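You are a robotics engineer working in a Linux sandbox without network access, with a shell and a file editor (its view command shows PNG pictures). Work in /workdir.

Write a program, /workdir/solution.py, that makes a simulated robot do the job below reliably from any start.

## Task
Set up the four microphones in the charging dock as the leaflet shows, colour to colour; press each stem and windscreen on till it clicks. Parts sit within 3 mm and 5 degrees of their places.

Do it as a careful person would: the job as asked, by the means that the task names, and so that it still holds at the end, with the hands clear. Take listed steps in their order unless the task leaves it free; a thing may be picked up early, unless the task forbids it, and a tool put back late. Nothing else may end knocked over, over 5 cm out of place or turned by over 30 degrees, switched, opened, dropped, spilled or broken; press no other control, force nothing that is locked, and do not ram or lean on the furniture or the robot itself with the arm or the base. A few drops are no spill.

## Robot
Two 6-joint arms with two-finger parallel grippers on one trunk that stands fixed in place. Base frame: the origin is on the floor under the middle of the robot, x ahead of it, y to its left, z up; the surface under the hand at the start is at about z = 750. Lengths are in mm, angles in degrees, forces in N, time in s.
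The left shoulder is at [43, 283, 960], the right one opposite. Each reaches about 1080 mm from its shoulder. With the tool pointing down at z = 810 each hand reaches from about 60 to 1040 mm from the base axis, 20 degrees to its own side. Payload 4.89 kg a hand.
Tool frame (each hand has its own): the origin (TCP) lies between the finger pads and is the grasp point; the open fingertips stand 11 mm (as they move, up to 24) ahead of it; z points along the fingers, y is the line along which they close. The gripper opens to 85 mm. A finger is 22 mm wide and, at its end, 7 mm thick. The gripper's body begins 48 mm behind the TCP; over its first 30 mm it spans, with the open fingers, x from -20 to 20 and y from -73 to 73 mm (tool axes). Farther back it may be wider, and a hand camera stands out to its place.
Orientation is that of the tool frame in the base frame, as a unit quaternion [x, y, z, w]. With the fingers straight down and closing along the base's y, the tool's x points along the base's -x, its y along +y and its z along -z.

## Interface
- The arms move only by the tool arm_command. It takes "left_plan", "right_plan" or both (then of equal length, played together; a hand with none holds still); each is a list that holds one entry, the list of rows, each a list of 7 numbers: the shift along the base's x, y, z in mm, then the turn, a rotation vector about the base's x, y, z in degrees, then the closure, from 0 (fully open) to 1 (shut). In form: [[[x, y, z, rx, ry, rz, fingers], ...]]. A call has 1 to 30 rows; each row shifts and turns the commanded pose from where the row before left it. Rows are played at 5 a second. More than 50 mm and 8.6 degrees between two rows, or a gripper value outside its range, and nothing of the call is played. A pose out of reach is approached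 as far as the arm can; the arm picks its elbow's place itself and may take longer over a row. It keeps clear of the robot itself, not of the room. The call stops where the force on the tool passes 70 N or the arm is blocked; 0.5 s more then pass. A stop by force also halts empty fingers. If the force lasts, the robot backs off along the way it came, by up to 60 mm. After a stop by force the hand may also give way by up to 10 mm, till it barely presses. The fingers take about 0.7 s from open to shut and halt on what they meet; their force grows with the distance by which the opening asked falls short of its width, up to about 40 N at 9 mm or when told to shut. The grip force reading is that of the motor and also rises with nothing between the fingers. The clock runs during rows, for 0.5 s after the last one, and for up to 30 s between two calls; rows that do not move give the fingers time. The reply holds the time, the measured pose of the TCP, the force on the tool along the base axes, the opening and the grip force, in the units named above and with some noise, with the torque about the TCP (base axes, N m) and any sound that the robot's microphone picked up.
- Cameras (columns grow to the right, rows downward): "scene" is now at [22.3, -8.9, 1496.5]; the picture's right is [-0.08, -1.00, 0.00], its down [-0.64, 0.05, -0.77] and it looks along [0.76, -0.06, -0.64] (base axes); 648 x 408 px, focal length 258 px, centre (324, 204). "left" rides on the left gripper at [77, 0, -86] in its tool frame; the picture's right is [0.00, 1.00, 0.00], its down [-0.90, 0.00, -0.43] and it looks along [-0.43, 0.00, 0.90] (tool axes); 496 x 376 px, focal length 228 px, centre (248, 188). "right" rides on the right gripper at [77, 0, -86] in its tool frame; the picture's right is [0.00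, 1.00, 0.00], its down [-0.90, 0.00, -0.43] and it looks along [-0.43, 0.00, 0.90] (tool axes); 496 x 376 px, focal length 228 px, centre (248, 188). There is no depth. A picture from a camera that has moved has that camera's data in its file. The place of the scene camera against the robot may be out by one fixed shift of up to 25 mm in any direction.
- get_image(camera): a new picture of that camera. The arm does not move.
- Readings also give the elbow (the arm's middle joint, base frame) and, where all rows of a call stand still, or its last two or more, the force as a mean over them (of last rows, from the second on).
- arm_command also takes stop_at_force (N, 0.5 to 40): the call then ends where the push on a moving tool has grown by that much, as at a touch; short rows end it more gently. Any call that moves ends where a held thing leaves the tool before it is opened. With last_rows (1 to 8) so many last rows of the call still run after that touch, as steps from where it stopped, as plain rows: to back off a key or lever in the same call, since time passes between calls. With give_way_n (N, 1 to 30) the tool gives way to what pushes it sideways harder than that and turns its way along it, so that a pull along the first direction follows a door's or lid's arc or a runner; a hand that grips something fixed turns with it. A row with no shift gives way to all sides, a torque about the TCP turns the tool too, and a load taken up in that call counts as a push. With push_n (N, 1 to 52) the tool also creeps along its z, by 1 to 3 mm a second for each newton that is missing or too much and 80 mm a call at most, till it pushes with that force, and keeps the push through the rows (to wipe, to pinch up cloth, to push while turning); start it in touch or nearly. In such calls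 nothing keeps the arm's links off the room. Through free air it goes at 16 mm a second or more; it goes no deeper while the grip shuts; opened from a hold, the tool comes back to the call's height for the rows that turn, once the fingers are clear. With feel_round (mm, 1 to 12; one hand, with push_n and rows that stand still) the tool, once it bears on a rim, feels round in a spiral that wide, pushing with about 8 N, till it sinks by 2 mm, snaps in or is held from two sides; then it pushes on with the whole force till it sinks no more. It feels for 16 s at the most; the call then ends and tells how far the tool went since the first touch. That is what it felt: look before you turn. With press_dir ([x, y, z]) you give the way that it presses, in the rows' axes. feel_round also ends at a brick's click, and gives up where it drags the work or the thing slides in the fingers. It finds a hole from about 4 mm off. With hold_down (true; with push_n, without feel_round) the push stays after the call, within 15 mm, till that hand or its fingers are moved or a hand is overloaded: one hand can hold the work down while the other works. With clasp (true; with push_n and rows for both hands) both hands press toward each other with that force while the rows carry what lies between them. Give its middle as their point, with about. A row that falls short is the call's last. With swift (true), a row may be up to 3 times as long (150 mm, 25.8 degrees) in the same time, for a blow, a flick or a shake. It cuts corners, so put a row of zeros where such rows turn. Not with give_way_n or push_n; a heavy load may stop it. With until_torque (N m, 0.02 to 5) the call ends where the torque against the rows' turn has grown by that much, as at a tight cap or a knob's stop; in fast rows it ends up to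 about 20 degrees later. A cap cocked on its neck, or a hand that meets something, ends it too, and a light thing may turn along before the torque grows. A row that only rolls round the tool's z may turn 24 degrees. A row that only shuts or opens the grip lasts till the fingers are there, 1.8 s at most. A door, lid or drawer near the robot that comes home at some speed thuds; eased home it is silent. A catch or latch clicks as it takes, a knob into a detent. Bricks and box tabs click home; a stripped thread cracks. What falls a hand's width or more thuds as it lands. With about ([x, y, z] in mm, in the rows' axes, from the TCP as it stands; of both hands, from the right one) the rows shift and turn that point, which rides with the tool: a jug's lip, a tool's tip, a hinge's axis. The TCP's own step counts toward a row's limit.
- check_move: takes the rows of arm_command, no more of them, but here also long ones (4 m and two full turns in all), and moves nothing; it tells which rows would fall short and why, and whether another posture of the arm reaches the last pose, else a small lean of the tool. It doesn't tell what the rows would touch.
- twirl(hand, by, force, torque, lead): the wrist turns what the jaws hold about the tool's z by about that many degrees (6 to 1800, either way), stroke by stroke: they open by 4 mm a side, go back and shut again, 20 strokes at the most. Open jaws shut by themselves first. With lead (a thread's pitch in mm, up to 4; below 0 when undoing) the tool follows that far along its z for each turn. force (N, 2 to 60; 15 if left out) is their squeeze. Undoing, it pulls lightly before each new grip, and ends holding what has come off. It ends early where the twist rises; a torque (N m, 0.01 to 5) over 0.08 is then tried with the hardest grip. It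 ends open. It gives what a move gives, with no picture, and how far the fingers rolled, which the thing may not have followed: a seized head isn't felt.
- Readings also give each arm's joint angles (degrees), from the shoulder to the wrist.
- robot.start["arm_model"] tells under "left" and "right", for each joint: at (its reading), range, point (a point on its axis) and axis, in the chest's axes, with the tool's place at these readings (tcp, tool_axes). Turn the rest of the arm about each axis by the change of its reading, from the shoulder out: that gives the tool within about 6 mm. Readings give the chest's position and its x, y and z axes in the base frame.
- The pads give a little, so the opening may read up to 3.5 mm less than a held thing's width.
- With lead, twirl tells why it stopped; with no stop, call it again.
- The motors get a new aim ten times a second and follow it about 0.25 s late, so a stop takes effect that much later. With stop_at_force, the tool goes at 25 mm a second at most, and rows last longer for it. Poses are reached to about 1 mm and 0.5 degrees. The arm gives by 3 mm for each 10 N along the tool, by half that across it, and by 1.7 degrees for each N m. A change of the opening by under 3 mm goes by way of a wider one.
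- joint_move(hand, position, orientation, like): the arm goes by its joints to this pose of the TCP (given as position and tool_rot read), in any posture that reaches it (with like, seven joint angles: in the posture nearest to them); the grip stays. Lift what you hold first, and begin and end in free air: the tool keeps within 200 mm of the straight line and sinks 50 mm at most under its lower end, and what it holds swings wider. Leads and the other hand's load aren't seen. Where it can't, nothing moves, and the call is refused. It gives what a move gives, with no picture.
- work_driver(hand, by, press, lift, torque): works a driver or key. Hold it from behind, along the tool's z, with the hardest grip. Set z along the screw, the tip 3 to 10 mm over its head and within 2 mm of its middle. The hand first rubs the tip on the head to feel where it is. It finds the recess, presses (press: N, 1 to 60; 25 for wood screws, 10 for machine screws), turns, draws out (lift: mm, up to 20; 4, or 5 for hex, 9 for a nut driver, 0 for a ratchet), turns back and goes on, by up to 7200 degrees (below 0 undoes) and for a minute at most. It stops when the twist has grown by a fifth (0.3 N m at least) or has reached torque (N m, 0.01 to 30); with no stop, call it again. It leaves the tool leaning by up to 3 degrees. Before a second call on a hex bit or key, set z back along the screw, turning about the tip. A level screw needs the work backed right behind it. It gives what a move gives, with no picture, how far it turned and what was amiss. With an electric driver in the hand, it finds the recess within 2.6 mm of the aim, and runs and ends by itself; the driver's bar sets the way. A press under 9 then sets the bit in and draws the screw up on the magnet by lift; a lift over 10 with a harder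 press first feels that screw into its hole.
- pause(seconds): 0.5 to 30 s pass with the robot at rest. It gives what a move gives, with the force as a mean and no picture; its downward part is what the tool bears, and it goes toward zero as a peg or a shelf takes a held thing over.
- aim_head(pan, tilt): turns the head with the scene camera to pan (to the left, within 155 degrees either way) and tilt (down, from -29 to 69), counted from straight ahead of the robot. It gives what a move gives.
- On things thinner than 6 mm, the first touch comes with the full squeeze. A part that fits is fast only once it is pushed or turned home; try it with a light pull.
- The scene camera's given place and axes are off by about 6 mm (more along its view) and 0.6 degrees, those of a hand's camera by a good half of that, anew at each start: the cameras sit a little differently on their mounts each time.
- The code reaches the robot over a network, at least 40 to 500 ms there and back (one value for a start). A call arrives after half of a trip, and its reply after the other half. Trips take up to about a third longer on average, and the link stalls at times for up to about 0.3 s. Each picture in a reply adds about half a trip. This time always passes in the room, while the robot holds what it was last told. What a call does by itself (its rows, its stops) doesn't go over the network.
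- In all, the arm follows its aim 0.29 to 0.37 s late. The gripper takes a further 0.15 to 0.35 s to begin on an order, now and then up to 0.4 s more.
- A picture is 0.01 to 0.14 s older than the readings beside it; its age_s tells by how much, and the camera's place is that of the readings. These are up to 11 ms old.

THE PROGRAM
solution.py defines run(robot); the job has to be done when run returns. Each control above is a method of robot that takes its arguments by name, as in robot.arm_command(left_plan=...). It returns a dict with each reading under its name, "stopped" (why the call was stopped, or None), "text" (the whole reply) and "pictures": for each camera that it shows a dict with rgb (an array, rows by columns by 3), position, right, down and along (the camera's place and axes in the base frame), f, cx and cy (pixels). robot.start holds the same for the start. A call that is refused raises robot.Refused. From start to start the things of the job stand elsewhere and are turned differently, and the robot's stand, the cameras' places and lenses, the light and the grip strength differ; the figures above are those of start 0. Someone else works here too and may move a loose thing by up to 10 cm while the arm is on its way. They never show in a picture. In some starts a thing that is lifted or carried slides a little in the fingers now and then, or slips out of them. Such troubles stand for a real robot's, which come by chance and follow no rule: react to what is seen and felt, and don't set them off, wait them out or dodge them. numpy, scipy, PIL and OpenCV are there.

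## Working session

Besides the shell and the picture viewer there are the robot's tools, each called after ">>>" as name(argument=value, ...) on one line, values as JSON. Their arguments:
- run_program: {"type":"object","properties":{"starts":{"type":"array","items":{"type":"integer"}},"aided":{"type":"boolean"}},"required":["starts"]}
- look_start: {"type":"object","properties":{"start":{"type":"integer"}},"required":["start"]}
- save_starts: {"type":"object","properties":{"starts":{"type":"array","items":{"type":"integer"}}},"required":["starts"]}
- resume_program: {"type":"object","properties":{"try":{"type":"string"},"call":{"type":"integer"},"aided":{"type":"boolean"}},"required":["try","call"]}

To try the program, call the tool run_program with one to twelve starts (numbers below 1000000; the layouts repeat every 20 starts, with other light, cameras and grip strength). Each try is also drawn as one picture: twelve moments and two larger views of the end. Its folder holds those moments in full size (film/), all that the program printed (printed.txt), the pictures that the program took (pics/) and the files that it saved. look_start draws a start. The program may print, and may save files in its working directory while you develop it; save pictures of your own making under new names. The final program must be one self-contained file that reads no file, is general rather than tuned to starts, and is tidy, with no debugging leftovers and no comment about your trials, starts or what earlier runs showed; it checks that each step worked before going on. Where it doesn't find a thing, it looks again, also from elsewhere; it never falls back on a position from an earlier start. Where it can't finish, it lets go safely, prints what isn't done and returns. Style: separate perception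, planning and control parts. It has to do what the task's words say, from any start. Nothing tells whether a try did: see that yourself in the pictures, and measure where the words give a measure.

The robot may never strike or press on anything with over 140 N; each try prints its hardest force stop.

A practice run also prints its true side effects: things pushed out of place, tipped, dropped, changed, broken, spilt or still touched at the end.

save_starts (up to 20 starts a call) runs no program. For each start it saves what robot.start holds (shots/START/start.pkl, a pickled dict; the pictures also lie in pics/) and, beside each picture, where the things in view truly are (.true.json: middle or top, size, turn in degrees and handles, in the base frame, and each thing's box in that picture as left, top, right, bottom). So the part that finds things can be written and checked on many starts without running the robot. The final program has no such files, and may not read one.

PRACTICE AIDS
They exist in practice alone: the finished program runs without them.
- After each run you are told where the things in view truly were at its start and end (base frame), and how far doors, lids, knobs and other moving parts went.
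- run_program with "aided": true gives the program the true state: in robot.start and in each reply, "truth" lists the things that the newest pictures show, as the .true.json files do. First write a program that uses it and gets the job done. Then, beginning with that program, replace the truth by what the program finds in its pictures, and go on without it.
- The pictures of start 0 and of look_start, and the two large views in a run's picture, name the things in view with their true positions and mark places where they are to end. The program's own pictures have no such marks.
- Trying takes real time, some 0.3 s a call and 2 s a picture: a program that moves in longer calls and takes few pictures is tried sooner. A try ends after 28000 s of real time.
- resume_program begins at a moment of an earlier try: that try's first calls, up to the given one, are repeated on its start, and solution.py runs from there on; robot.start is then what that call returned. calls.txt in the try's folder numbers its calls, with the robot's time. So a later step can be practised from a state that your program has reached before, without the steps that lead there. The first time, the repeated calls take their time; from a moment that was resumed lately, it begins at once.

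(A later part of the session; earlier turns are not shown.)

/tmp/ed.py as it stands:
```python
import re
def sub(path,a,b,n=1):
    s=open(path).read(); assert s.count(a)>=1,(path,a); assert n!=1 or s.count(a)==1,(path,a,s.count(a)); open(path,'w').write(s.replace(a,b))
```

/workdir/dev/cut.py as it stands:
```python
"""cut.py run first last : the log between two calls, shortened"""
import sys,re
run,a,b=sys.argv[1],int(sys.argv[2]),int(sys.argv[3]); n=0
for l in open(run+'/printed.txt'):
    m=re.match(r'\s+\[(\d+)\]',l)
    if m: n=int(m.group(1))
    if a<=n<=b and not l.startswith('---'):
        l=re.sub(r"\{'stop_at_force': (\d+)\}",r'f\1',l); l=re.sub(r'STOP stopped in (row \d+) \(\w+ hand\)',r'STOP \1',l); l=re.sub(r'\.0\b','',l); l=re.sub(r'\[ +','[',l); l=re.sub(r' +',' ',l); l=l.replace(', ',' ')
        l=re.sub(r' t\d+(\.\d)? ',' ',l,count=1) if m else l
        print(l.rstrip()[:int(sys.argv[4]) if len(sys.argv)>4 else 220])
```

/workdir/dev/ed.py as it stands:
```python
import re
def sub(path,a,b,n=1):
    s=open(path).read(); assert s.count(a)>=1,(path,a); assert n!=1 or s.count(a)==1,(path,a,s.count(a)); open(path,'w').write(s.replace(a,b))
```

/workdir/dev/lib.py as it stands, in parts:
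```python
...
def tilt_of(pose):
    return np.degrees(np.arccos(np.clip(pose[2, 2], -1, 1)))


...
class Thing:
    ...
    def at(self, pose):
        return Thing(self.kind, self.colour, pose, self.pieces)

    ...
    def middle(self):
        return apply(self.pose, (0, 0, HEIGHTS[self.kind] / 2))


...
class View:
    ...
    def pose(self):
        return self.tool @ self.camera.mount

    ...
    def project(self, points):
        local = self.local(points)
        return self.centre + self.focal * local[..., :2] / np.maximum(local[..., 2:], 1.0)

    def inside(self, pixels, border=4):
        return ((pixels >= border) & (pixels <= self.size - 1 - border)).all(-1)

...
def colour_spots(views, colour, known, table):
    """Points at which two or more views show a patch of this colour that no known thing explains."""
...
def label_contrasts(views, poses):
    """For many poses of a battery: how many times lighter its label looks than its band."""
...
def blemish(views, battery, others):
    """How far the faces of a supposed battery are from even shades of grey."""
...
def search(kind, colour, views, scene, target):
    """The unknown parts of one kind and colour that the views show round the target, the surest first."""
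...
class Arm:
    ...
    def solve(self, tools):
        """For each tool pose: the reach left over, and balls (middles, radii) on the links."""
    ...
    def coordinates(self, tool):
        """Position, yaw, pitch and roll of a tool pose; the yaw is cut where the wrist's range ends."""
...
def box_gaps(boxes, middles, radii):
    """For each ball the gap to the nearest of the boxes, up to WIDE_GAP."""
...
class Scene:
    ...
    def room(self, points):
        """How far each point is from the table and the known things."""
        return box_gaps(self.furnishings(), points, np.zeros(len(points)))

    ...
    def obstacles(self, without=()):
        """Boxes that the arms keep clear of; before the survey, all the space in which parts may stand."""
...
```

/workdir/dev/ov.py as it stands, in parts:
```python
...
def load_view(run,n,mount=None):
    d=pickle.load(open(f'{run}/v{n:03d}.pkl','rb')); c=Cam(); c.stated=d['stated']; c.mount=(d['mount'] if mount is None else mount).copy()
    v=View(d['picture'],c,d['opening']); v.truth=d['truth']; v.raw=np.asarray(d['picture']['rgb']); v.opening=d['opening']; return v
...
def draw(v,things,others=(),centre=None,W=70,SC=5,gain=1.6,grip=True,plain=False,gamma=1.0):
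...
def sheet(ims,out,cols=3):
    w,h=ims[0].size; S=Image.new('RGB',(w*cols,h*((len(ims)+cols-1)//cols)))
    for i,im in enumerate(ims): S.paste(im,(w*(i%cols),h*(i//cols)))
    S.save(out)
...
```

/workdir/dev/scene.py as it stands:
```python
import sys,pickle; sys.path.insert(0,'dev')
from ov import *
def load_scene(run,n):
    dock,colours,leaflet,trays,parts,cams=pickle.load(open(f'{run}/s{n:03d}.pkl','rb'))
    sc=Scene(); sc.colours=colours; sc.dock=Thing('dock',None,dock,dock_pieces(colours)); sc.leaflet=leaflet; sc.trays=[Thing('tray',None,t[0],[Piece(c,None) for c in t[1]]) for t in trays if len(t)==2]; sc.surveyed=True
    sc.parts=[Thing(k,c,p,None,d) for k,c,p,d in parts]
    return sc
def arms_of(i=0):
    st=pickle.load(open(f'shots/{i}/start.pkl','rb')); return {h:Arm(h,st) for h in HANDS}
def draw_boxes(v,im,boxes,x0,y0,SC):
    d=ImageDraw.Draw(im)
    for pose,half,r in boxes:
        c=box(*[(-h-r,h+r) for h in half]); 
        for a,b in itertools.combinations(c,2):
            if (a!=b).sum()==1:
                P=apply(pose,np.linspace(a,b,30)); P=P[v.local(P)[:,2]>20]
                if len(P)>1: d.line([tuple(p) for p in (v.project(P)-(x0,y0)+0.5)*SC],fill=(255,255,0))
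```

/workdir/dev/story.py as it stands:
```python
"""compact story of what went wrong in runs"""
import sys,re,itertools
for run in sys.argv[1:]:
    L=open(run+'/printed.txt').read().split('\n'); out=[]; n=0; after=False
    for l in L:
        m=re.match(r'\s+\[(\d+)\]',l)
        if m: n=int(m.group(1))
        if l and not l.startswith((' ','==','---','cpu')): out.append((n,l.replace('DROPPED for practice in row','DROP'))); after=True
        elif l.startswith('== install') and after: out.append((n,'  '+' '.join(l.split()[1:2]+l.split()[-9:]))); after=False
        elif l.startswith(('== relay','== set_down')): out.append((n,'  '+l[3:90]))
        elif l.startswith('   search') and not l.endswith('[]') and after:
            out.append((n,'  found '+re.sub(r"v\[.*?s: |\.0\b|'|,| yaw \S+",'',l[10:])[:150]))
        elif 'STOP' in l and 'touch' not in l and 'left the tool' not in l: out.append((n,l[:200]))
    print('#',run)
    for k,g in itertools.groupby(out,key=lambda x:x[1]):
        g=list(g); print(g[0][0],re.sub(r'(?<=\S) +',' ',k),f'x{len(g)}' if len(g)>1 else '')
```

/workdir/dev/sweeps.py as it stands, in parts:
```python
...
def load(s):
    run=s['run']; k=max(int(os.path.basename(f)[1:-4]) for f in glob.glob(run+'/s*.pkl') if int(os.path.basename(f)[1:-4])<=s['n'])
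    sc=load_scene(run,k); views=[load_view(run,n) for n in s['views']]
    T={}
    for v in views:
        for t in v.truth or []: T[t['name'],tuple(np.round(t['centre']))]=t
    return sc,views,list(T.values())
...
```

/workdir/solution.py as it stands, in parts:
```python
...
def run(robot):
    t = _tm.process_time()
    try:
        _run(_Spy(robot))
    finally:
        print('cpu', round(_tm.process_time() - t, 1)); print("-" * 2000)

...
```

```bash
cd /workdir; sed -i 's/print("-" \* 2000)/print("-" * 1)/' dev/debug.py; cp solution.py dev/sol_013.py; python3 dev/story.py runs/013_start1[3-6] | cut -c1-170; grep -n -m2 "hardest press" runs/013_start*/printed.txt | cut -c1-420
```

```text
# runs/013_start13
51 yellow base: DROP 6 of 19 
60   found base yellow [[ 772.2 -182.7 771.1] y58 t0 truth [773 -183 789] tilt 0 err [-0.8 0.3 -0.9]] 
68   install yellow right h25 w50 lean 0 short 0.0 m8.8 
113 blue base: DROP 9 of 19 
122   found base blue [[623.7 -32.8 749.4] y49 t0 truth [624 -33 767] tilt 0 err [-0.3 0.2 -0.6]] 
130   install blue left h25 w50 lean 0 short 0.0 m8.8 
164 red base: DROP 0 of 21 
173   found base red [[ 824.2 -317.9 769.5] y91 t0 truth [825 -318 787] tilt 0 err [-0.8 0.1 -0.5]] 
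181   install red right h25 w50 lean 0 short 0.0 m7.9 
209 yellow battery: DROP 2 of 22 
219   found battery None [[604.4 193.4 750. ] y-180 t0 truth [605 193 770] tilt 0 err [-0.6 0.4 0. ]] 
229   install yellow right h34 w36 lean 0 short 0.0 m8.8 
274 blue battery: DROP 14 of 18 
282   found battery None [[789.8 -62.1 802.8] y-122 t90 truth [771 -59 803] tilt 90 err [-1. -0. -0.2]] 
290   install blue right h34 w36 lean -25 short 0.5 m3.9 
323 red battery: DROP 11 of 39 
332   found battery None [[799.2 141.9 787.7] y69 t90 truth [781 150 788] tilt 90 err [-0.4 -0.9 -0.3]] 
342 red battery: there is no room to grip it 
351   found battery None [[799.5 142.1 787.6] y69 t90 truth [781 150 788] tilt 90 err [-0.2 -0.7 -0.4]] 
360 red battery: there is no room to grip it 
369   found battery None [[799.4 141.9 787.5] y-111 t90 truth [781 150 788] tilt 90 err [-0.2 -0.9 -0.4]] 
378 red battery: there is no room to grip it 
387   found battery None [[799.6 142. 787.5] y-111 t90 truth [781 150 788] tilt 90 err [-0.1 -0.8 -0.5]] 
396 red battery: there is no room to grip it 
405   found battery None [[799.6 141.9 787.6] y69 t90 truth [781 150 788] tilt 90 err [-0.1 -0.8 -0.4]] 
414 red battery: there is no room to grip it 
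423   found battery None [[799.5 142. 787.6] y-111 t90 truth [781 150 788] tilt 90 err [-0.1 -0.8 -0.4]] 
432   install yellow right h165 w11.2 lean -15 short 0.0 m7.4 
461 green stem: DROP 3 of 11 
470   found stem green [[726.4 13. 781.8] y-53 t75 truth [800 -33 805] tilt 75 err [-1.1 0.7 -0.3]] 
478   install green right h165 w11.2 lean -50 short 0.0 m3.1 
562 green windscreen: DROP 10 of 15 
571   found windscreen green [[773.2 -47.4 795.6] y-3 t0 truth [774 -47 816] tilt 0 err [-0.8 -0.4 -0.4]] 
579   install green right h19 w28 lean -15 short 0.0 m7.4 
584 green windscreen: the fingers did not get hold of it 
592   found windscreen green [[773.4 -47.1 795.3] y-135 t0 truth [774 -47 816] tilt 0 err [-0.6 -0.1 -0.7]] 
600   install green right h19 w28 lean -15 short 0.0 m7.1 
605 green windscreen: the fingers did not get hold of it 
613   found windscreen green [[773.3 -47. 795.5] y51 t0 truth [774 -47 816] tilt 0 err [-0.7 -0. -0.5]] 
621   install blue left h19 w28 lean -10 short 0.0 m5.7 
634 blue windscreen: DROP 3 of 12 
643   found windscreen blue [[820.5 91.8 786.8] y-5 t0 truth [821 92 806] tilt 0 err [-0.5 -0.2 0.8]] 
652   install blue right h19 w28 lean -5 short 0.0 m8.0 
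714   relay battery [605. 0. 749.] left h20 w14 lean -60 short 0.0 m6.7 
724   set_down left [605. 0. 749.] 
763 All four microphones are set up. 
# runs/013_start14
69 green base: DROP 2 of 17 
78   found base green [[ 905.1 -282.6 760.8] y90 t16 truth [906 -278 777] tilt 15 err [-0.2 -0. 0.2]] 
86   install green right h25 w50 lean 0 short 0.0 m8.6 
112 blue base: it slipped out of the fingers 
121   found base blue [[ 684.4 -368.7 769.7] y91 t0 truth [684 -369 787] tilt 0 err [ 0.4 0.3 -0.3]] 
129   install blue right h25 w50 lean 0 short 0.0 m8.6 
161 red base: DROP 0 of 19 
170   found base red [[ 841.3 -364.4 770. ] y89 t0 truth [841 -364 787] tilt 0 err [ 0.3 -0.4 -0. ]] 
178   install red right h25 w50 lean 0 short 0.0 m8.6 
205 yellow battery: DROP 7 of 22 
214   found battery None [[428.3 108.4 756.5] y-52 t90 truth [441 126 757] tilt 90 err [-1.2 -1.3 -0.5]] 
222   install yellow right h34 w36 lean -45 short 0.0 m1.7 
225 yellow battery: it has shifted, and there is no room for the fingers 
232 yellow battery: the left hand was held up (it fell short) 
232   install yellow right h34 w36 lean 0 short 0.0 m7.8 
232 yellow battery: there is no clear way for the left hand 
239   found battery None [[755. 147.2 769.8] y2 t0 truth [755 147 790] tilt 0 err [ 0. 0.2 -0.2]] 
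249   install green right h34 w36 lean 0 short 0.0 m7.7 
262 green battery: DROP 11 of 25 
271   found battery None [[533.7 99.3 756.6] y138 t90 truth [545 83 757] tilt 90 err [-1.9 -1.3 -0.4]] 
279   install green left h34 w36 lean -45 short 0.0 m1.7 
359 yellow battery: it has shifted, and there is no room for the fingers 
366 yellow battery: the left hand was held up (it fell short) 
373   found battery None [[429.5 109.6 756.8] y79 t90 truth [441 126 757] tilt 90 err [ 0.1 -0.1 -0.2]] 
373   install yellow right h34 w36 lean -45 short 0.0 m1.9 
376 yellow battery: it has shifted, and there is no room for the fingers 
383 yellow battery: the left hand was held up (it fell short) 
388   found battery None [[429.5 109.7 756.9] y-125 t90 truth [441 126 757] tilt 90 err [ 0.1 -0. -0.1]] 
388   install yellow right h34 w36 lean -45 short 0.0 m2.0 
391 yellow battery: it has shifted, and there is no room for the fingers 
398 yellow battery: the left hand was held up (it fell short) 
398   install yellow right h165 w11.2 lean -15 short 0.0 m7.6 
398 yellow stem: there is no clear way for the left hand 
403   found stem yellow [[835.5 62.5 771.6] y-10 t0 truth [835 62 861] tilt 0 err [ 0.5 0.6 -0.9]] 
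413   install yellow right h165 w11.2 lean -15 short 0.0 m7.6 
442 green stem: DROP 2 of 11 
451   found stem green [[766.4 -72.2 776.1] y99 t33 truth [762 -23 851] tilt 33 err [-0.1 -0.7 -1. ]] 
459   install green right h165 w11.2 lean -10 short 0.0 m7.6 
488 blue stem: DROP 8 of 10 
550   found battery None [[429.5 109.7 757. ] y93 t90 truth [441 126 757] tilt 90 err [0. 0. 0.]] 
585 blue stem: it was not found x2
585   install red right h165 w11.2 lean 0 short 0.0 m9.0 
603 blue stem: it was not found x3
603   install yellow right h19 w28 lean 0 short 0.0 m8.7 
616 yellow windscreen: DROP 1 of 16 
625   found windscreen yellow [[681.7 68.4 785.5] y-80 t0 truth [682 68 806] tilt 0 err [-0.3 0.4 -0.5]] 
633   install yellow right h19 w28 lean 0 short 0.0 m9.0 
708 yellow battery: the yellow base is no longer where it was 
804 blue stem: it was not found x6
806 Not done: blue stem, blue windscreen 
# runs/013_start15
50 yellow base: DROP 9 of 18 
59   found base yellow [[ 790.3 -139.6 771.8] y39 t0 truth [790 -139 789] tilt 0 err [ 0.3 -0.6 -0.2]] 
67   install yellow right h25 w50 lean 0 short 0.0 m8.8 
116 blue base: DROP 15 of 18 
133   install red right h25 w50 lean 0 short 0.0 m8.5 
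161 yellow battery: DROP 14 of 22 
178   found battery None [[748.3 -78.9 770.3] y6 t0 truth [748 -79 792] tilt 0 err [ 0.3 0.1 -1.7]] 
178   install yellow right h34 w36 lean 0 short 0.0 m8.8 
205 green battery: DROP 8 of 25 
214   found battery None [[614.6 232.7 757.2] y156 t90 truth [596 240 757] tilt 90 err [0.3 0.7 0.2]] 
224   install green right h34 w36 lean -55 short 1.6 m0.8 
262 blue battery: DROP 9 of 17 
271   found battery None [[810.9 86.7 783.5] y178 t44 truth [809 72 797] tilt 44 err [0.7 0.8 0.9]] 
281   install blue right h34 w14 lean 0 short 0.0 m6.7 
333 yellow stem: DROP 6 of 13 
350   found stem yellow [[793.2 -35. 819.1] y106 t112 truth [746 -102 786] tilt 112 err [ 0.1 -0.5 0.4]] 
350   install yellow left h100 w7.4 lean -50 short 0.0 m0.2 
399 blue stem: DROP 0 of 10 
406   found stem blue [[914.4 67.7 758. ] y179 t90 truth [911 -20 758] tilt 90 err [ 0.6 -0.7 0.1]] 
416   install blue right h165 w11.2 lean -50 short 0.0 m1.8 
466 yellow windscreen: DROP 2 of 16 
476   found windscreen yellow [[694.2 101.4 787.2] y20 t0 truth [694 101 806] tilt 0 err [0.2 0.4 1.2]] 
486   install yellow right h19 w28 lean 0 short 0.0 m9.0 
552 red windscreen: DROP 3 of 14 
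561   found windscreen red [[886.8 182.2 779.3] y147 t0 truth [886 182 798] tilt 0 err [0.8 0.2 1.3]] 
571   install red left h19 w28 lean 0 short 0.0 m9.0 
603 All four microphones are set up. 
# runs/013_start16
90 blue base: DROP 17 of 19 
99   found base blue [[806.3 -44.2 767.2] y-1 t13 truth [806 -49 784] tilt 13 err [ 0.2 1. -0.2]] 
107   install blue right h25 w50 lean 0 short 0.0 m7.2 
136 red base: DROP 12 of 22 
143   found base red [[816.6 -56.9 797.5] y21 t0 truth [816 -57 813] tilt 0 err [0.6 0.1 1.5]] 
153   install red right h25 w50 lean 5 short 0.0 m7.7 
184 yellow battery: DROP 4 of 21 
203   install yellow right h34 w36 lean -15 short 2.2 m6.6 
234 green battery: DROP 2 of 17 
253   install green left h34 w36 lean -15 short 2.2 m6.9 
324 red battery: it is no longer where it was 
400   install red left h34 w36 lean 0 short 0.0 m6.6 
403 red battery: it is no longer where it was 
478   install red left h34 w36 lean 0 short 0.0 m6.5 
481 red battery: it is no longer where it was 
577 red battery: it was not found x3
577   install yellow right h165 w11.2 lean -25 short 0.0 m6.6 
626 blue stem: DROP 5 of 9 
636   found stem blue [[822.3 -10.6 784.5] y-12 t96 truth [734 -17 775] tilt 96 err [0.5 0.5 0.3]] 
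636   found battery None [[828.6 191.4 785.4] y-134 t90 truth [809 191 785] tilt 90 err [-0.4 0.4 0.4]] 
644   install blue left h165 w11.2 lean -40 short 0.0 m3.2 
685 red stem: DROP 3 of 5 
694   found stem red [[943.8 74.5 757.6] y171 t90 truth [930 -14 756] tilt 93 err [0.2 1.1 1.6]] 
703   install red right h165 w11.2 lean -50 short 0.0 m1.6 
714 red stem: the fingers did not get hold of it 
722   found stem red [[940.6 79.3 757.1] y172 t90 truth [929 -10 756] tilt 93 err [0.2 1.5 1. ]] 
730   install red right h165 w11.2 lean 50 short 0.0 m-0.9 
741 red stem: the fingers did not get hold of it 
748   found stem red [[940.8 85.9 757.1] y-5 t90 truth [932 -4 756] tilt 92 err [0.1 1.9 1. ]] 
756   install red right h165 w11.2 lean -50 short 0.0 m-2.3 
767 red stem: the fingers did not get hold of it 
775   found stem red [[972.1 81.8 757.1] y161 t90 truth [945 -4 756] tilt 93 err [-0.3 1.6 0.9]] 
783   install red left h70 w7.4 lean -75 short 0.0 m-5.2 
793 red stem: the fingers did not get hold of it 
800   found stem red [[974.7 80.4 757.1] y-18 t90 truth [946 -5 756] tilt 93 err [-0.1 1.7 0.9]] 
808   relay red stem [606. -88. 757.] right h165 w11.2 lean 90 short 0.0 m5.5 
819   set_down right [606. -88. 757.] 
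838   install yellow right h19 w28 lean 0 short 0.0 m8.7 
852 yellow windscreen: DROP 14 of 16 
861   found windscreen yellow [[ 689.8 -240.6 763.6] y68 t90 truth [670 -234 764] tilt 89 err [ 1.2 0.8 -0.4]] 
869   install yellow right h19 w28 lean -30 short 0.0 m1.9 
878    [878] t1976.4 r 7r d[ 0. 0. -22.1] {'stop_at_force': 8.0} at [656.8, -227.2, 789.5] F [0.1, 0.2, 0.6] w 40.0 0.0 STOP stopped in row 7 (right hand): the arm was bl
878 yellow windscreen: the fingers did not get hold of it 
887   found windscreen yellow [[ 689.9 -240.3 763.7] y68 t90 truth [670 -234 764] tilt 89 err [ 1.3 1.2 -0.3]] 
895   install yellow right h19 w28 lean -45 short 0.0 m2.4 
928 green windscreen: DROP 2 of 15 
937   found windscreen green [[765.1 105.3 788.3] y-72 t0 truth [765 105 806] tilt 0 err [0.1 0.3 2.3]] 
947   install green right h19 w28 lean 0 short 0.0 m9.0 
1101 All four microphones are set up. 
runs/013_start16/printed.txt:894:   [878] t1976.4 r 7r d[  0.    0.  -22.1] {'stop_at_force': 8.0} at [656.8, -227.2, 789.5] F [0.1, 0.2, 0.6] w 40.0 0.0 STOP stopped in row 7 (right hand): the arm was blocked (forearm on something outside) ['the right forearm leant on something, up to 83 N', 'hardest press of base, trunk or arm so far: 82 N', 'stops so far: 1'] 
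runs/013_start16/printed.txt:897:   [879] t1978.4 r 6r d[ 0.  0. 42.]  at [656.9, -227.2, 831.1] F [-0.1, 0.7, 0.3] w 40.0 0.2  ['hardest press of base, trunk or arm so far: 82 N', 'stops so far: 1'] 
```

```bash
cd /workdir && cut -c1-150 /tmp/drop1.txt | grep -v relay; tail -1 /tmp/drop1.txt
```

```text
1 lay 16 blue stem NONE [ 76.  19. -14.] lev 750 tilt 90 up [-1. -0.  0.] picks 0 2 s
12 lay 12 blue base NONE [-116.  -95.    3.] lev 750 tilt 90 up [0. 1. 0.] picks 0 0 s
20 lay 5 yellow base NONE [-21. -79.  18.] lev 772.01 tilt 180 up [-0.  0. -1.] picks 39 1 s
23 lay 3 red battery NONE [ 80. 205.  21.] lev 786.01 tilt 90 up [-1. -0.  0.] picks 0 1 s
30 lay 8 red base NONE [ 35. -94.  68.] lev 796.01 tilt 90 up [-1.  0.  0.] picks 35 1 s
31 lay 14 green base NONE [ -45. -230.   16.] lev 770.01 tilt 180 up [-0.  0. -1.] picks 26 1 s
39 lay 14 red battery NONE [ 75. 210.  21.] lev 786.01 tilt 90 up [-1.  0.  0.] picks 0 1 s
51 lay 12 yellow base NONE [ -30. -262.   16.] lev 770.01 tilt 0 up [0. 0. 1.] picks 0 0 s
53 lay 18 green base NONE [ 167. -220.   22.] lev 750 tilt 90 up [-1. -0.  0.] picks 6 0 s
66 lay 10 green base NONE [ 131. -213.   23.] lev 770.01 tilt 90 up [0. 1. 0.] picks 0 1 s
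73 lay 16 blue base NONE [-143. -192.   23.] lev 770.01 tilt 90 up [-0.  1.  0.] picks 0 0 s
75 lay 8 green base NONE [39.  5. 18.] lev 772.01 tilt 180 up [-0.  0. -1.] picks 18 1 s
80 lay 12 yellow base NONE [ -13. -103.   25.] lev 772.01 tilt 90 up [0. 1. 0.] picks 0 0 s
82 lay 13 red base NONE [ 18. -43.  42.] lev 796.01 tilt 180 up [-0. -0. -1.] picks 44 1 s
83 lay 12 green base NONE [ 18. -85.  42.] lev 796.01 tilt 180 up [-0.  0. -1.] picks 50 1 s
87 lay 7 yellow base NONE [-12. -68.  18.] lev 772.01 tilt 180 up [-0.  0. -1.] picks 36 1 s
97 lay 13 green windscreen NONE [143. 190.  -7.] lev 750 tilt 90 up [-1.  0.  0.] picks 0 2 s
124 lay 4 green base NONE [ -40. -363.   -4.] lev 750 tilt 180 up [-0.  0. -1.] picks 25 1 s
139 lay 2 yellow base NONE [  23. -131.   18.] lev 772.01 tilt 180 up [-0. -0. -1.] picks 30 1 s
147 lay 3 red battery NONE [154. 139. -15.] lev 750 tilt 90 up [-1. -0.  0.] picks 0 1 s
155 lay 13 yellow battery NONE [-100.  198.   21.] lev 786.01 tilt 90 up [-1.  0.  0.] picks 0 1 s
156 lay 4 yellow battery NONE [-100.  209.   32.] lev 786.01 tilt 90 up [-0.  1.  0.] picks 0 1 s
167 lay 19 blue battery NONE [ 87. 188.  21.] lev 786.01 tilt 90 up [-1.  0.  0.] picks 0 1 s
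168 lay 18 blue stem NONE [194. 106. -14.] lev 750 tilt 90 up [-1. -0.  0.] picks 0 1 s
169 lay 16 yellow battery NONE [-65. 196.  21.] lev 786.01 tilt 90 up [-1.  0.  0.] picks 0 1 s
181 lay 1 red base NONE [  2. -93.  42.] lev 796.01 tilt 180 up [-0.  0. -1.] picks 34 1 s
182 lay 18 yellow base NONE [ 25. -38.  25.] lev 772.01 tilt 90 up [0. 1. 0.] picks 0 0 s
185 lay 2 green base NONE [-34. -89.  42.] lev 796.01 tilt 180 up [-0.  0. -1.] picks 45 1 s
197 lay 5 blue base NONE [-13. -96.  42.] lev 796.01 tilt 180 up [-0. -0. -1.] picks 36 1 s
208 lay 3 red battery NONE [ 31. 211.  21.] lev 786.01 tilt 90 up [-1.  0.  0.] picks 0 1 s
215 lay 17 yellow base NONE [ -36. -214.   16.] lev 770.01 tilt 0 up [0. 0. 1.] picks 0 1 s
226 lay 3 yellow base NONE [-55. -97.  18.] lev 772.01 tilt 180 up [-0.  0. -1.] picks 31 1 s
231 lay 2 green windscreen NONE [ 7. 84. 39.] lev 796.01 tilt 90 up [-1.  0.  0.] picks 0 2 s
238 lay 2 red base NONE [-23. 173.  58.] lev 786.01 tilt 90 up [-1.  0.  0.] picks 0 0 s
[(('base', 'NONE'), 22), (('base', 'direct'), 42), (('base', 'relay'), 3), (('battery', 'NONE'), 8), (('battery', 'direct'), 20), (('battery', 'relay'), 28), (('stem', 'NONE'), 2), (('stem', 'direct'), 54), (('stem', 'relay'), 1), (('windscreen', 'NONE'), 2), (('windscreen', 'direct'), 38), (('windscreen', 'relay'), 20)]
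```

```bash
cd /workdir && export OMP_NUM_THREADS=1 && python3 dev/cut.py runs/013_start16 869 880 260; sed -n '876,880p' runs/013_start16/calls.txt | cut -c1-300; ls runs/013_start16/film; python3 - <<'E'
import sys; sys.path.insert(0,'dev')
from scene import *
run='runs/013_start16'; sc=load_scene(run,869); arms=arms_of(16)
import glob
for f in sorted(glob.glob(run+'/v87*.pkl')):
    v=load_view(run,int(f[-7:-4])); print(f,arms['right'].coordinates(v.tool).round(1))
tool=v.tool.copy(); tool[:3,3]=[656.8,-227.2,789.5]
sp,m,r=arms['right'].solve(tool[None]); print(sp); 
g=box_gaps(sc.obstacles(),m[0],r)
for a,b,c in zip(m[0],r,g): print(a.round(),b,c.round())
E
```

```text
 [869] r 13r d[117.8 31.1 42.1] at [787.2 -31.2 987.7] F [0.8 0.1 -0.1] w 85 0.1
 search battery None v[864 866 868 870] 2.4s: []
== install yellow windscreen yellow right h19 w28 lean -30 short 0 m1.9
 [871] r 3r d[0. 0. 0.] at [787.1 -31.1 987.8] F [-0.4 -0.7 0] w 39.7 0.1
 [872] r 30r d[-143.5 -109.1 -107.1] at [640.3 -138.6 881.4] F [0.2 -0.5 0.5] w 40 0.1
 [873] r 9r d[13.2 -86.4 -65.4] at [655.5 -225.6 815.8] F [0.2 0.5 0.5] w 39.6 0
 fit yellow windscreen v[874] s0.97 n117 at [689.2 -240.8 763.4] yaw 68.4 tilt 90 moved [-0.6 -0.2 -0.1] truth [670 -234 764] yaw -112 tilt 89 err [0.6 0.5 -0.6] pred [1.2 0.8 -0.4]
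 [875] r 6r d[0.6 -2.5 -20.3] {'stop_at_force': 8} at [656.1 -228.9 796.2] F [0 0.6 -0.3] w 39.6 0.1
 [876] r 2r d[0.1 1.6 -0.9] {'stop_at_force': 8} at [656.1 -227.8 795.1] F [0.8 0.9 -0.9] w 39.6 0.1
 [877] r 2r d[0.1 0.7 0. ] {'stop_at_force': 8} at [656.1 -226.7 795.2] F [0.2 0.5 0.4] w 39.6 0
 [878] r 7r d[0. 0. -22.1] {'stop_at_force': 8} at [656.8 -227.2 789.5] F [0.1 0.2 0.6] w 40 0 STOP row 7: the arm was blocked (forearm on something outside) ['the right forearm leant on something up to 83 N' 'hardest press of base trunk or arm so far: 82 N' '
yellow windscreen: the fingers did not get hold of it
== recover yellow windscreen
 [879] r 6r d[0. 0. 42.] at [656.9 -227.2 831.1] F [-0.1 0.7 0.3] w 40 0.2 ['hardest press of base trunk or arm so far: 82 N' 'stops so far: 1']
== sweep [671. -233. 763.]
 [880] r 19r d[0.4 -60.9 159.1] at [656.8 -288 990.8] F [-0.4 1 0.2] w 39.6 0 ['hardest press of base trunk or arm so far: 82 N' 'stops so far: 1']
876 1972.5 s arm_command
877 1973.7 s arm_command
878 1976.4 s arm_command
879 1978.4 s arm_command
880 1983.2 s arm_command
00_0s.png
01_58s.png
02_139s.png
03_227s.png
04_372s.png
05_574s.png
06_893s.png
07_1111s.png
08_1372s.png
09_1693s.png
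10_2089s.png
11_2465s.pngTraceback (most recent call last):
  File "<stdin>", line 3, in <module>
  File "/workdir/dev/scene.py", line 4, in load_scene
    dock,colours,leaflet,trays,parts,cams=pickle.load(open(f'{run}/s{n:03d}.pkl','rb'))
                                                      ~~~~^^^^^^^^^^^^^^^^^^^^^^^^^^^^
FileNotFoundError: [Errno 2] No such file or directory: 'runs/013_start16/s869.pkl'
```

```bash
cd /workdir && export OMP_NUM_THREADS=1 && python3 - <<'E'
import sys; sys.path.insert(0,'dev')
from ed import sub
sub('dev/scene.py',"def load_scene(run,n):\n","def load_scene(run,n):\n    n=max(k for k in (int(os.path.basename(f)[1:-4]) for f in glob.glob(run+'/s[0-9]*.pkl')) if k<=n+1)\n")
E
python3 - <<'E'
import sys; sys.path.insert(0,'dev')
from scene import *
run='runs/013_start16'; sc=load_scene(run,869); arms=arms_of(16)
v=load_view(run,874); print(arms['right'].coordinates(v.tool).round(1))
tool=v.tool.copy(); tool[:3,3]=[656.8,-227.2,789.5]
sp,m,r=arms['right'].solve(tool[None]); print(sp); 
g=box_gaps(sc.obstacles(),m[0],r)
for a,b,c in list(zip(m[0],r,g))[14:]: print(a.round(),b,c.round())
st=pickle.load(open('shots/16/start.pkl','rb')); print(st['arm_model']['right'])
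E
cp runs/013_start16/film/10_2089s.png /tmp/a.png
```

```text
[ 655.6 -224.4  815.4  166.2   59.8    9.1]
[385.23565247]
[ 366. -267. 1216.] 62 40.0
[ 381. -311. 1216.] 62 40.0
[ 379. -304. 1216.] 44 40.0
[ 385. -302. 1181.] 44 40.0
[ 392. -300. 1146.] 44 40.0
[ 398. -298. 1111.] 44 40.0
[ 404. -296. 1076.] 44 40.0
[ 410. -293. 1041.] 44 40.0
[ 417. -291. 1006.] 44 40.0
[ 423. -289.  971.] 44 40.0
[ 429. -287.  936.] 44 40.0
[ 435. -285.  901.] 44 40.0
[ 442. -283.  866.] 44 40.0
[ 448. -281.  831.] 44 37.0
[ 454. -300.  831.] 46 35.0
[ 443. -265.  831.] 46 35.0
[ 431. -230.  831.] 46 35.0
[ 419. -195.  831.] 46 35.0
[ 407. -160.  831.] 46 35.0
[ 395. -164.  815.] 46 19.0
[ 419. -156.  847.] 46 40.0
[ 442. -148.  878.] 46 40.0
[ 465. -141.  910.] 46 40.0
[ 450. -133.  920.] 42 40.0
[ 465. -141.  910.] 42 40.0
[ 481. -148.  900.] 42 40.0
[ 497. -155.  890.] 42 40.0
[ 513. -162.  880.] 42 40.0
[ 529. -169.  870.] 42 40.0
[ 544. -176.  860.] 42 40.0
[ 560. -184.  850.] 42 40.0
[ 576. -191.  840.] 42 40.0
{'at': [-2.53, -2.69, 0.0, 105.75, 103.06, 90.0, -2.53], 'range': [[-170.0, 170.0], [-95.0, 112.0], [0.0, 0.0], [2.0, 164.0], [-66.0, 273.0], [-170.0, 170.0], [-175.0, 175.0]], 'point': [[60.0, -420.0, 0.0], [66.1, -282.1, 0.0], [66.1, -282.1, 0.0], [40.4, -412.1, 424.5], [421.9, -429.0, 336.0], [427.5, -302.1, 336.0], [527.4, -306.5, 236.0]], 'axis': [[0.0, 0.0, 1.0], [0.0441, 0.999, 0.0], [0.0, 0.0, 0.0], [0.0441, 0.999, 0.0], [-0.0441, -0.999, 0.0], [-0.999, 0.0441, 0.0], [0.0, 0.0, -1.0]], 'slides': [False, False, False, False, False, False, False], 'tcp': [527.4, -306.5, 93.9], 'tool_axes': [[-1.0, 0.0, 0.0], [0.0, 1.0, 0.0], [0.0, 0.0, -1.0]]}
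```

View /workdir/runs/013_start16/film/11_2465s.png

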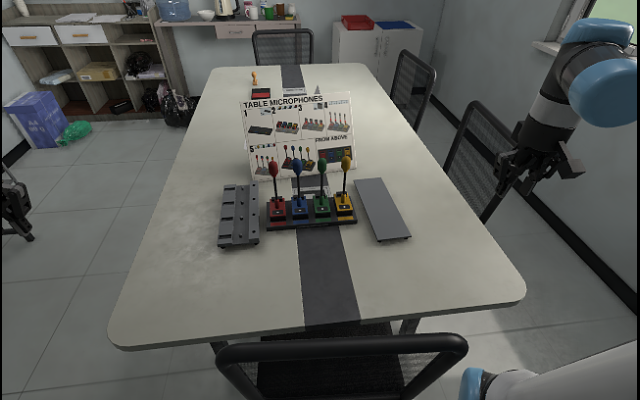

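```bash
cd /workdir && cat > solution.py <<'E'
import numpy as np
def run(robot):
    s = robot.start
    print({k: v for k, v in s.items() if k not in ('pictures', 'truth', 'arm_model')})
    robot.aim_head(pan=-25, tilt=60)
    robot.get_image(camera='scene')
    r = robot.joint_move(hand='left', position=[480, 250, 900], orientation=[0.0, 0.7071, -0.7071, 0.0][:4]) if False else None
    robot.arm_command(left_plan=[[[0, -20, -15, -7, 0, 0, 0]] * 11 + [[0] * 7] * 2])
    robot.get_image(camera='left')
E
```

```text
(no output)
```

>>> resume_program(try="013_start16", call=878, aided=true)

```text
start 16: the program ran to its end; ended at 1981 s after 4 calls; force stops 0; side effects: none; picture: runs/014_start16/film.png
truly, at the start (base frame, mm): microphone base middle [842.0, -323.0, 787.0], turned 2.0 degrees; battery pack middle [707.0, 185.0, 790.0], turned -88.0 degrees; microphone base middle [686.0, -328.0, 787.0], turned 2.0 degrees; battery pack middle [785.0, 188.0, 790.0], turned -88.0 degrees; microphone base middle [920.0, -320.0, 787.0], turned 2.0 degrees; battery pack middle [863.0, 191.0, 790.0], turned -88.0 degrees; microphone base middle [764.0, -326.0, 787.0], turned 2.0 degrees; battery pack middle [941.0, 193.0, 790.0], turned -88.0 degrees; gooseneck stem middle [788.0, 101.0, 860.0], turned -88.0 degrees; foam windscreen middle [943.0, 147.0, 790.0], turned -88.0 degrees; gooseneck stem middle [944.0, 106.0, 860.0], turned -88.0 degrees; foam windscreen middle [865.0, 145.0, 790.0], turned -88.0 degrees; gooseneck stem middle [710.0, 99.0, 860.0], turned -88.0 degrees; foam windscreen middle [787.0, 142.0, 790.0], turned -88.0 degrees; gooseneck stem middle [866.0, 104.0, 860.0], turned -88.0 degrees; foam windscreen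 middle [709.0, 140.0, 790.0], turned -88.0 degrees
truly, at the end (base frame, mm): microphone base middle [807.0, 24.0, 779.0], turned -90.0 degrees; battery pack middle [837.0, -49.0, 790.0], turned 90.0 degrees; microphone base middle [807.0, -49.0, 779.0], turned -90.0 degrees; battery pack middle [837.0, -195.0, 790.0], turned -90.0 degrees; microphone base middle [806.0, -122.0, 779.0], turned -91.0 degrees; battery pack middle [809.0, 191.0, 785.0], turned -90.0 degrees; microphone base middle [807.0, -195.0, 779.0], turned -90.0 degrees; battery pack middle [836.0, -122.0, 790.0], turned -90.0 degrees; gooseneck stem middle [605.0, -1.0, 758.0], turned 0.0 degrees; foam windscreen middle [943.0, 147.0, 790.0], turned -88.0 degrees; gooseneck stem middle [804.0, -49.0, 871.0], turned 89.0 degrees; foam windscreen middle [865.0, 145.0, 790.0], turned -88.0 degrees; gooseneck stem middle [803.0, -122.0, 871.0], turned -98.0 degrees; foam windscreen middle [787.0, 142.0, 790.0], turned -88.0 degrees; gooseneck stem middle [804.0, -195.0, 871.0], turned -99.0 degrees; foam windscreen middle [670.0, -234.0, 764.0], turned -112.0 degrees
ed': 'stopped in row 7 (right hand): the arm was blocked (forearm on something outside); the commanded pose is now the measured one', 'text': "time: 1976.4\nleft_position: [477.9, 477.2, 1087.4]\nleft_tool_rot: [0.001, 1.0, 0.002, 0.0]\nleft_force: [0.1, 0.2, -0.7]\nleft_mean force: [0.34, -0.03, -0.24]\nleft_ft_torque: [-0.01, -0.04, 0.01]\nleft_grip_width: 85.3\nleft_grasp_force: 0.1\nleft_joint angles: [-26.2, -12.1, 0.0, 108.9, 96.9, 90.1, -26.3]\nleft_elbow: [-20.3, 374.2, 1377.2]\nright_position: [656.7, -227.0, 789.8]\nright_tool_rot: [0.852, -0.145, 0.487, 0.128]\nright_force: [-0.6, 0.8, 0.0]\nright_mean force: [-0.41, -0.09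, 0.38]\nright_ft_torque: [-0.02, -0.02, 0.04]\nright_grip_width: 40.1\nright_grasp_force: 0.1\nright_joint angles: [18.8, 53.1, 0.0, 116.2, 221.6, 126.5, -160.3]\nright_elbow: [380.4, -301.9, 1216.2]\nright joints allow a turn about the tool's z of: [330.0, -10.0]\nthe right forearm leant on something, up to 83 N\nchest position: [-0.0, 0.1, 960.0]\nchest axes: [[1.0, 0.0, 0.0001], [0.0, 1.0, 0.0], [-0.0001, 0.0, 1.0]]\nhead pan, tilt: [-6.9, 40.6]\nhardest press of base, trunk or arm so far: 82 N\nstops so far: 1\nstopped in row 7 (right hand): the arm was blocked (forearm on something outside); the commanded pose is now the measured one", 'time': 1976.4, 'left_position': [477.9, 477.2, 1087.4], 'left_tool_rot': [0.001, 1.0, 0.002, 0.0], 'left_force': [0.1, 0.2, -0.7], 'left_mean force': [0.34, -0.03, -0.24], 'left_ft_torque': [-0.01, -0.04, 0.01], 'left_grip_width': 85.3, 'left_grasp_force': 0.1, 'left_joint angles': [-26.2, -12.1, 0.0, 108.9, 96.9, 90.1, -26.3], 'left_elbow': [-20.3, 374.2, 1377.2], 'right_position': [656.7, -227.0, 789.8], 'right_tool_rot': [0.852, -0.145, 0.487, 0.128], 'right_force': [-0.6, 0.8, 0.0], 'right_mean force': [-0.41, -0.09, 0.38], 'right_ft_torque': [-0.02, -0.02, 0.04], 'right_grip_width': 40.1, 'right_grasp_force': 0.1, 'right_joint angles': [18.8, 53.1, 0.0, 116.2, 221.6, 126.5, -160.3], 'right_elbow': [380.4, -301.9, 1216.2], "right joints allow a turn about the tool's z of": [330.0, -10.0], 'the right forearm leant on something, up to 83 N': '', 'chest position': [-0.0, 0.1, 960.0], 'chest axes': [[1.0, 0.0, 0.0001], [0.0, 1.0, 0.0], [-0.0001, 0.0, 1.0]], 'head pan, tilt': [-6.9, 40.6], 'hardest press of base, trunk or arm so far': '82 N', 'stops so far': 1, 'stopped in row 7 (right hand)': 'the arm was blocked (forearm on something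 outside); the commanded pose is now the measured one'}
```

```bash
cd /workdir && cp dev/sol_012.py solution.py; ls runs | tail -3; ls runs/014*/pics
```

```text
013_start15
013_start16
014_start16
943_scene.json
943_scene.png
945_left.json
945_left.png
```

```bash
cd /workdir && python3 - <<'E'
from PIL import Image
a=Image.open('runs/014_start16/pics/943_scene.png').resize((972,612)); b=Image.open('runs/014_start16/pics/945_left.png').resize((807,612))
S=Image.new('RGB',(972+807,612)); S.paste(a,(0,0)); S.paste(b,(972,0)); S=S.point(lambda x:min(255,int(x*1.4))); S.save('/tmp/a.png')
E
```

```text
(no output)
```

View /tmp/a.png

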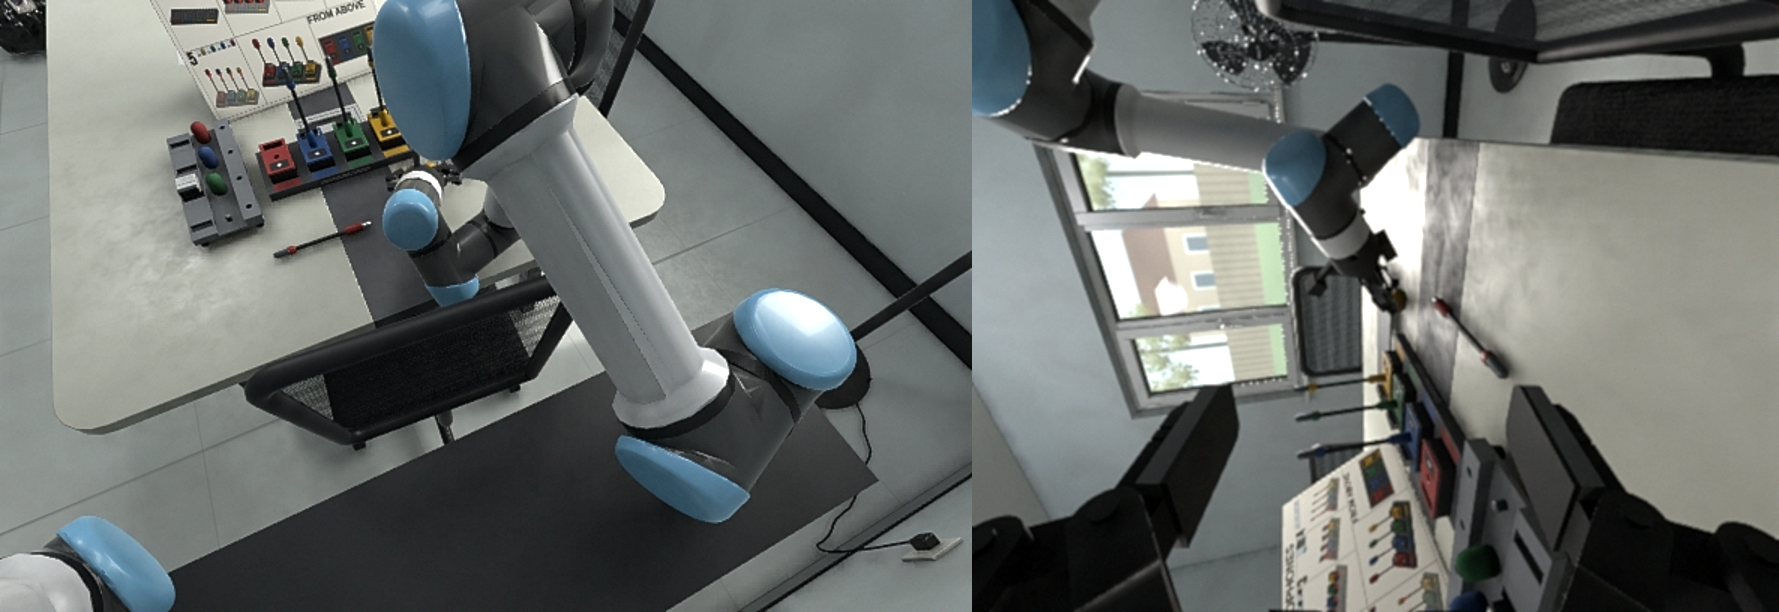

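```bash
cd /workdir && export OMP_NUM_THREADS=1 && python3 dev/cut.py runs/013_start14 486 506 200 | grep -v "^ \[" ; cat > dev/v_at.py <<'E'
"""v_at.py run first last x y z [W SC]: crops round a point in the views between two calls"""
import sys; sys.path.insert(0,'dev')
from scene import *
run=sys.argv[1]; a,b=map(int,sys.argv[2:4]); c=np.array(sys.argv[4:7],float); W,SC=map(int,sys.argv[7:9]) if len(sys.argv)>7 else (90,2)
ims=[]
for f in sorted(glob.glob(run+'/v[0-9]*.pkl')):
    n=int(os.path.basename(f)[1:-4])
    if a<=n<=b:
        v=load_view(run,n); p=v.project(c)
        if v.inside(p): im=draw(v,[],centre=p,W=W,SC=SC,plain=True,gain=1.5); ImageDraw.Draw(im).text((3,3),str(n),fill=(255,0,255)); ims.append(im)
sheet(ims[:8],'/tmp/a.png',4)
E
python3 dev/v_at.py runs/013_start14 489 506 787 -174 804
```

```text
blue stem: DROPPED for practice in row 8 of 10
== recover blue stem
== sweep [804. -97. 911.]
 fit blue battery v[493 495 497 499] s0.69 n335 at [835.9 -98.1 769.5] yaw 0.2 tilt 0.2 moved [-1. 0.3 -0.6] truth [836 -99 790] yaw -90 tilt 0 err [-0. 0.9 -0.5] pred [1. 0.6 0. ]
 fit green stem v[493 495 497 499] s0.66 n614 at [804.8 -171.6 781.8] yaw 0.6 tilt 0.1 moved [1.2 -0. -0.7] truth [804 -171 871] yaw -148 tilt 0 err [0.6 -0.6 -0.7] pred [-0.3 -0.4 -0. ]
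 search stem blue v[493 495 497 499] 2.2s: []
 search battery None v[493 495 497 499] 2.0s: []
== sweep [807. -135. 772.]
 fit green stem v[501 503 505 507] s0.65 n623 at [804.3 -171.7 781.8] yaw 1.6 tilt 0.1 moved [0.7 -0.1 -0.7] truth [804 -171 871] yaw -148 tilt 0 err [0.1 -0.6 -0.7] pred [-0.3 -0.4 -0. ]
 search stem blue v[501 503 505 507] 1.7s: []
 search battery None v[501 503 505 507] 2.1s: []
== sweep [847. -135. 772.]
```

View /tmp/a.png

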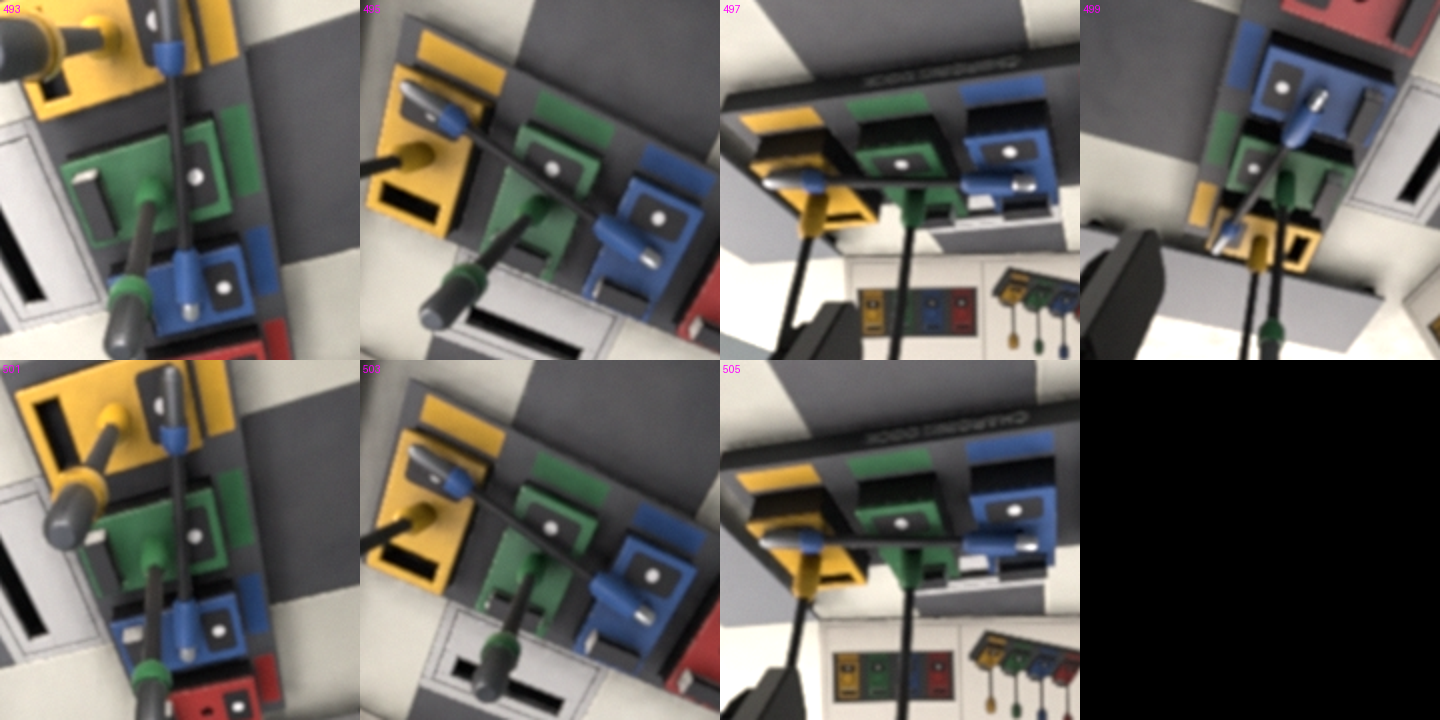

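```bash
cd /workdir && export OMP_NUM_THREADS=1 && cat > dev/why.py <<'E'
"""why.py run kind colour x y z views... : trace one search"""
import sys; sys.path.insert(0,'dev')
from scene import *
import lib
run,kind,colour=sys.argv[1:4]; colour=None if colour=='-' else colour; c=np.array(sys.argv[4:7],float); ns=list(map(int,sys.argv[7:]))
sc=load_scene(run,ns[0]-2); views=[load_view(run,n) for n in ns]
sc.parts=[p for p in sc.parts if not (p.kind==kind and not p.done and p.colour==colour and (kind!='battery' or np.linalg.norm(p.middle-c)<25))]
if colour: print('spots',colour_spots(views,colour,[sc.dock,*sc.parts],sc.table).round().tolist())
print('room',sc.room(c[None]))
old=lib.settle; best=[]
def st(thing,views,scene):
    r=old(thing,views,scene); t=thing.at(r.pose); d=np.linalg.norm(t.middle-c)
    if d<25 or r.support>0.6:
        print('  ',thing.middle.round(),round(tilt_of(thing.pose)),'->',t.middle.round(1),round(tilt_of(r.pose),1),'s',round(r.support,2),r.count,'room',sc.room(t.middle[None]).round(1),(label_contrasts(views,t.pose[None]).round(1),round(blemish(views,t,sc.solids),2)) if kind=='battery' else '')
    best.append((d,t)); return r
lib.settle=st
print([(p.middle.round(),round(tilt_of(p.pose))) for p in lib.search(kind,colour,views,sc,c)])
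if best:
    t=min(best,key=lambda x:x[0])[1]; W=int(os.environ.get('W',90 if kind=='stem' else 45)); sheet([draw(v,[t],sc.solids,W=W,SC=180//W,grip=False) for v in views],'/tmp/a.png',4)
E
python3 dev/why.py runs/013_start14 stem blue 787 -174 804 493 495 497 499;  python3 dev/why.py runs/013_start14 stem blue 787 -174 804 501 503 505 507
```

```text
spots [[779.0, -230.0, 806.0], [1016.0, -235.0, 816.0], [796.0, -132.0, 802.0], [861.0, -185.0, 969.0], [1047.0, -89.0, 806.0], [1027.0, -236.0, 815.0], [1044.0, -79.0, 786.0], [1076.0, -93.0, 852.0], [1032.0, -240.0, 790.0]]
room [7.51408691]
   [ 789. -176.  804.] 88 -> [ 788.4 -174.1  807.4] 88.2 s 0.5 698 room [8.] 
   [ 788. -174.  809.] 92 -> [ 788.3 -173.5  807.4] 89.0 s 0.51 699 room [8.] 
   [ 787. -185.  804.] 89 -> [ 787.1 -183.3  806.2] 89.8 s 0.47 704 room [9.7] 
   [ 787. -174.  812.] 97 -> [ 788.6 -175.5  806.9] 94.3 s 0.47 689 room [8.] 
[]
spots [[778.0, -230.0, 807.0], [796.0, -132.0, 800.0], [1041.0, -79.0, 788.0], [1048.0, -89.0, 806.0], [1076.0, -93.0, 852.0], [1075.0, -79.0, 776.0], [1051.0, -235.0, 808.0]]
room [7.51408691]
   [ 788. -175.  808.] 90 -> [ 787.1 -173.7  808.5] 90.0 s 0.46 688 room [9.2] 
   [ 787. -187.  806.] 91 -> [ 786.7 -183.3  806.4] 89.3 s 0.48 689 room [9.9] 
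   [ 787. -176.  813.] 97 -> [ 788.3 -176.2  807.1] 93.6 s 0.51 685 room [8.5] 
   [ 787. -185.  806.] 97 -> [ 786.6 -183.8  806.8] 90.6 s 0.46 689 room [10.3] 
   [ 786. -177.  817.] 101 -> [ 787.4 -175.9  812.7] 90.0 s 0.45 699 room [9.3] 
[]
```

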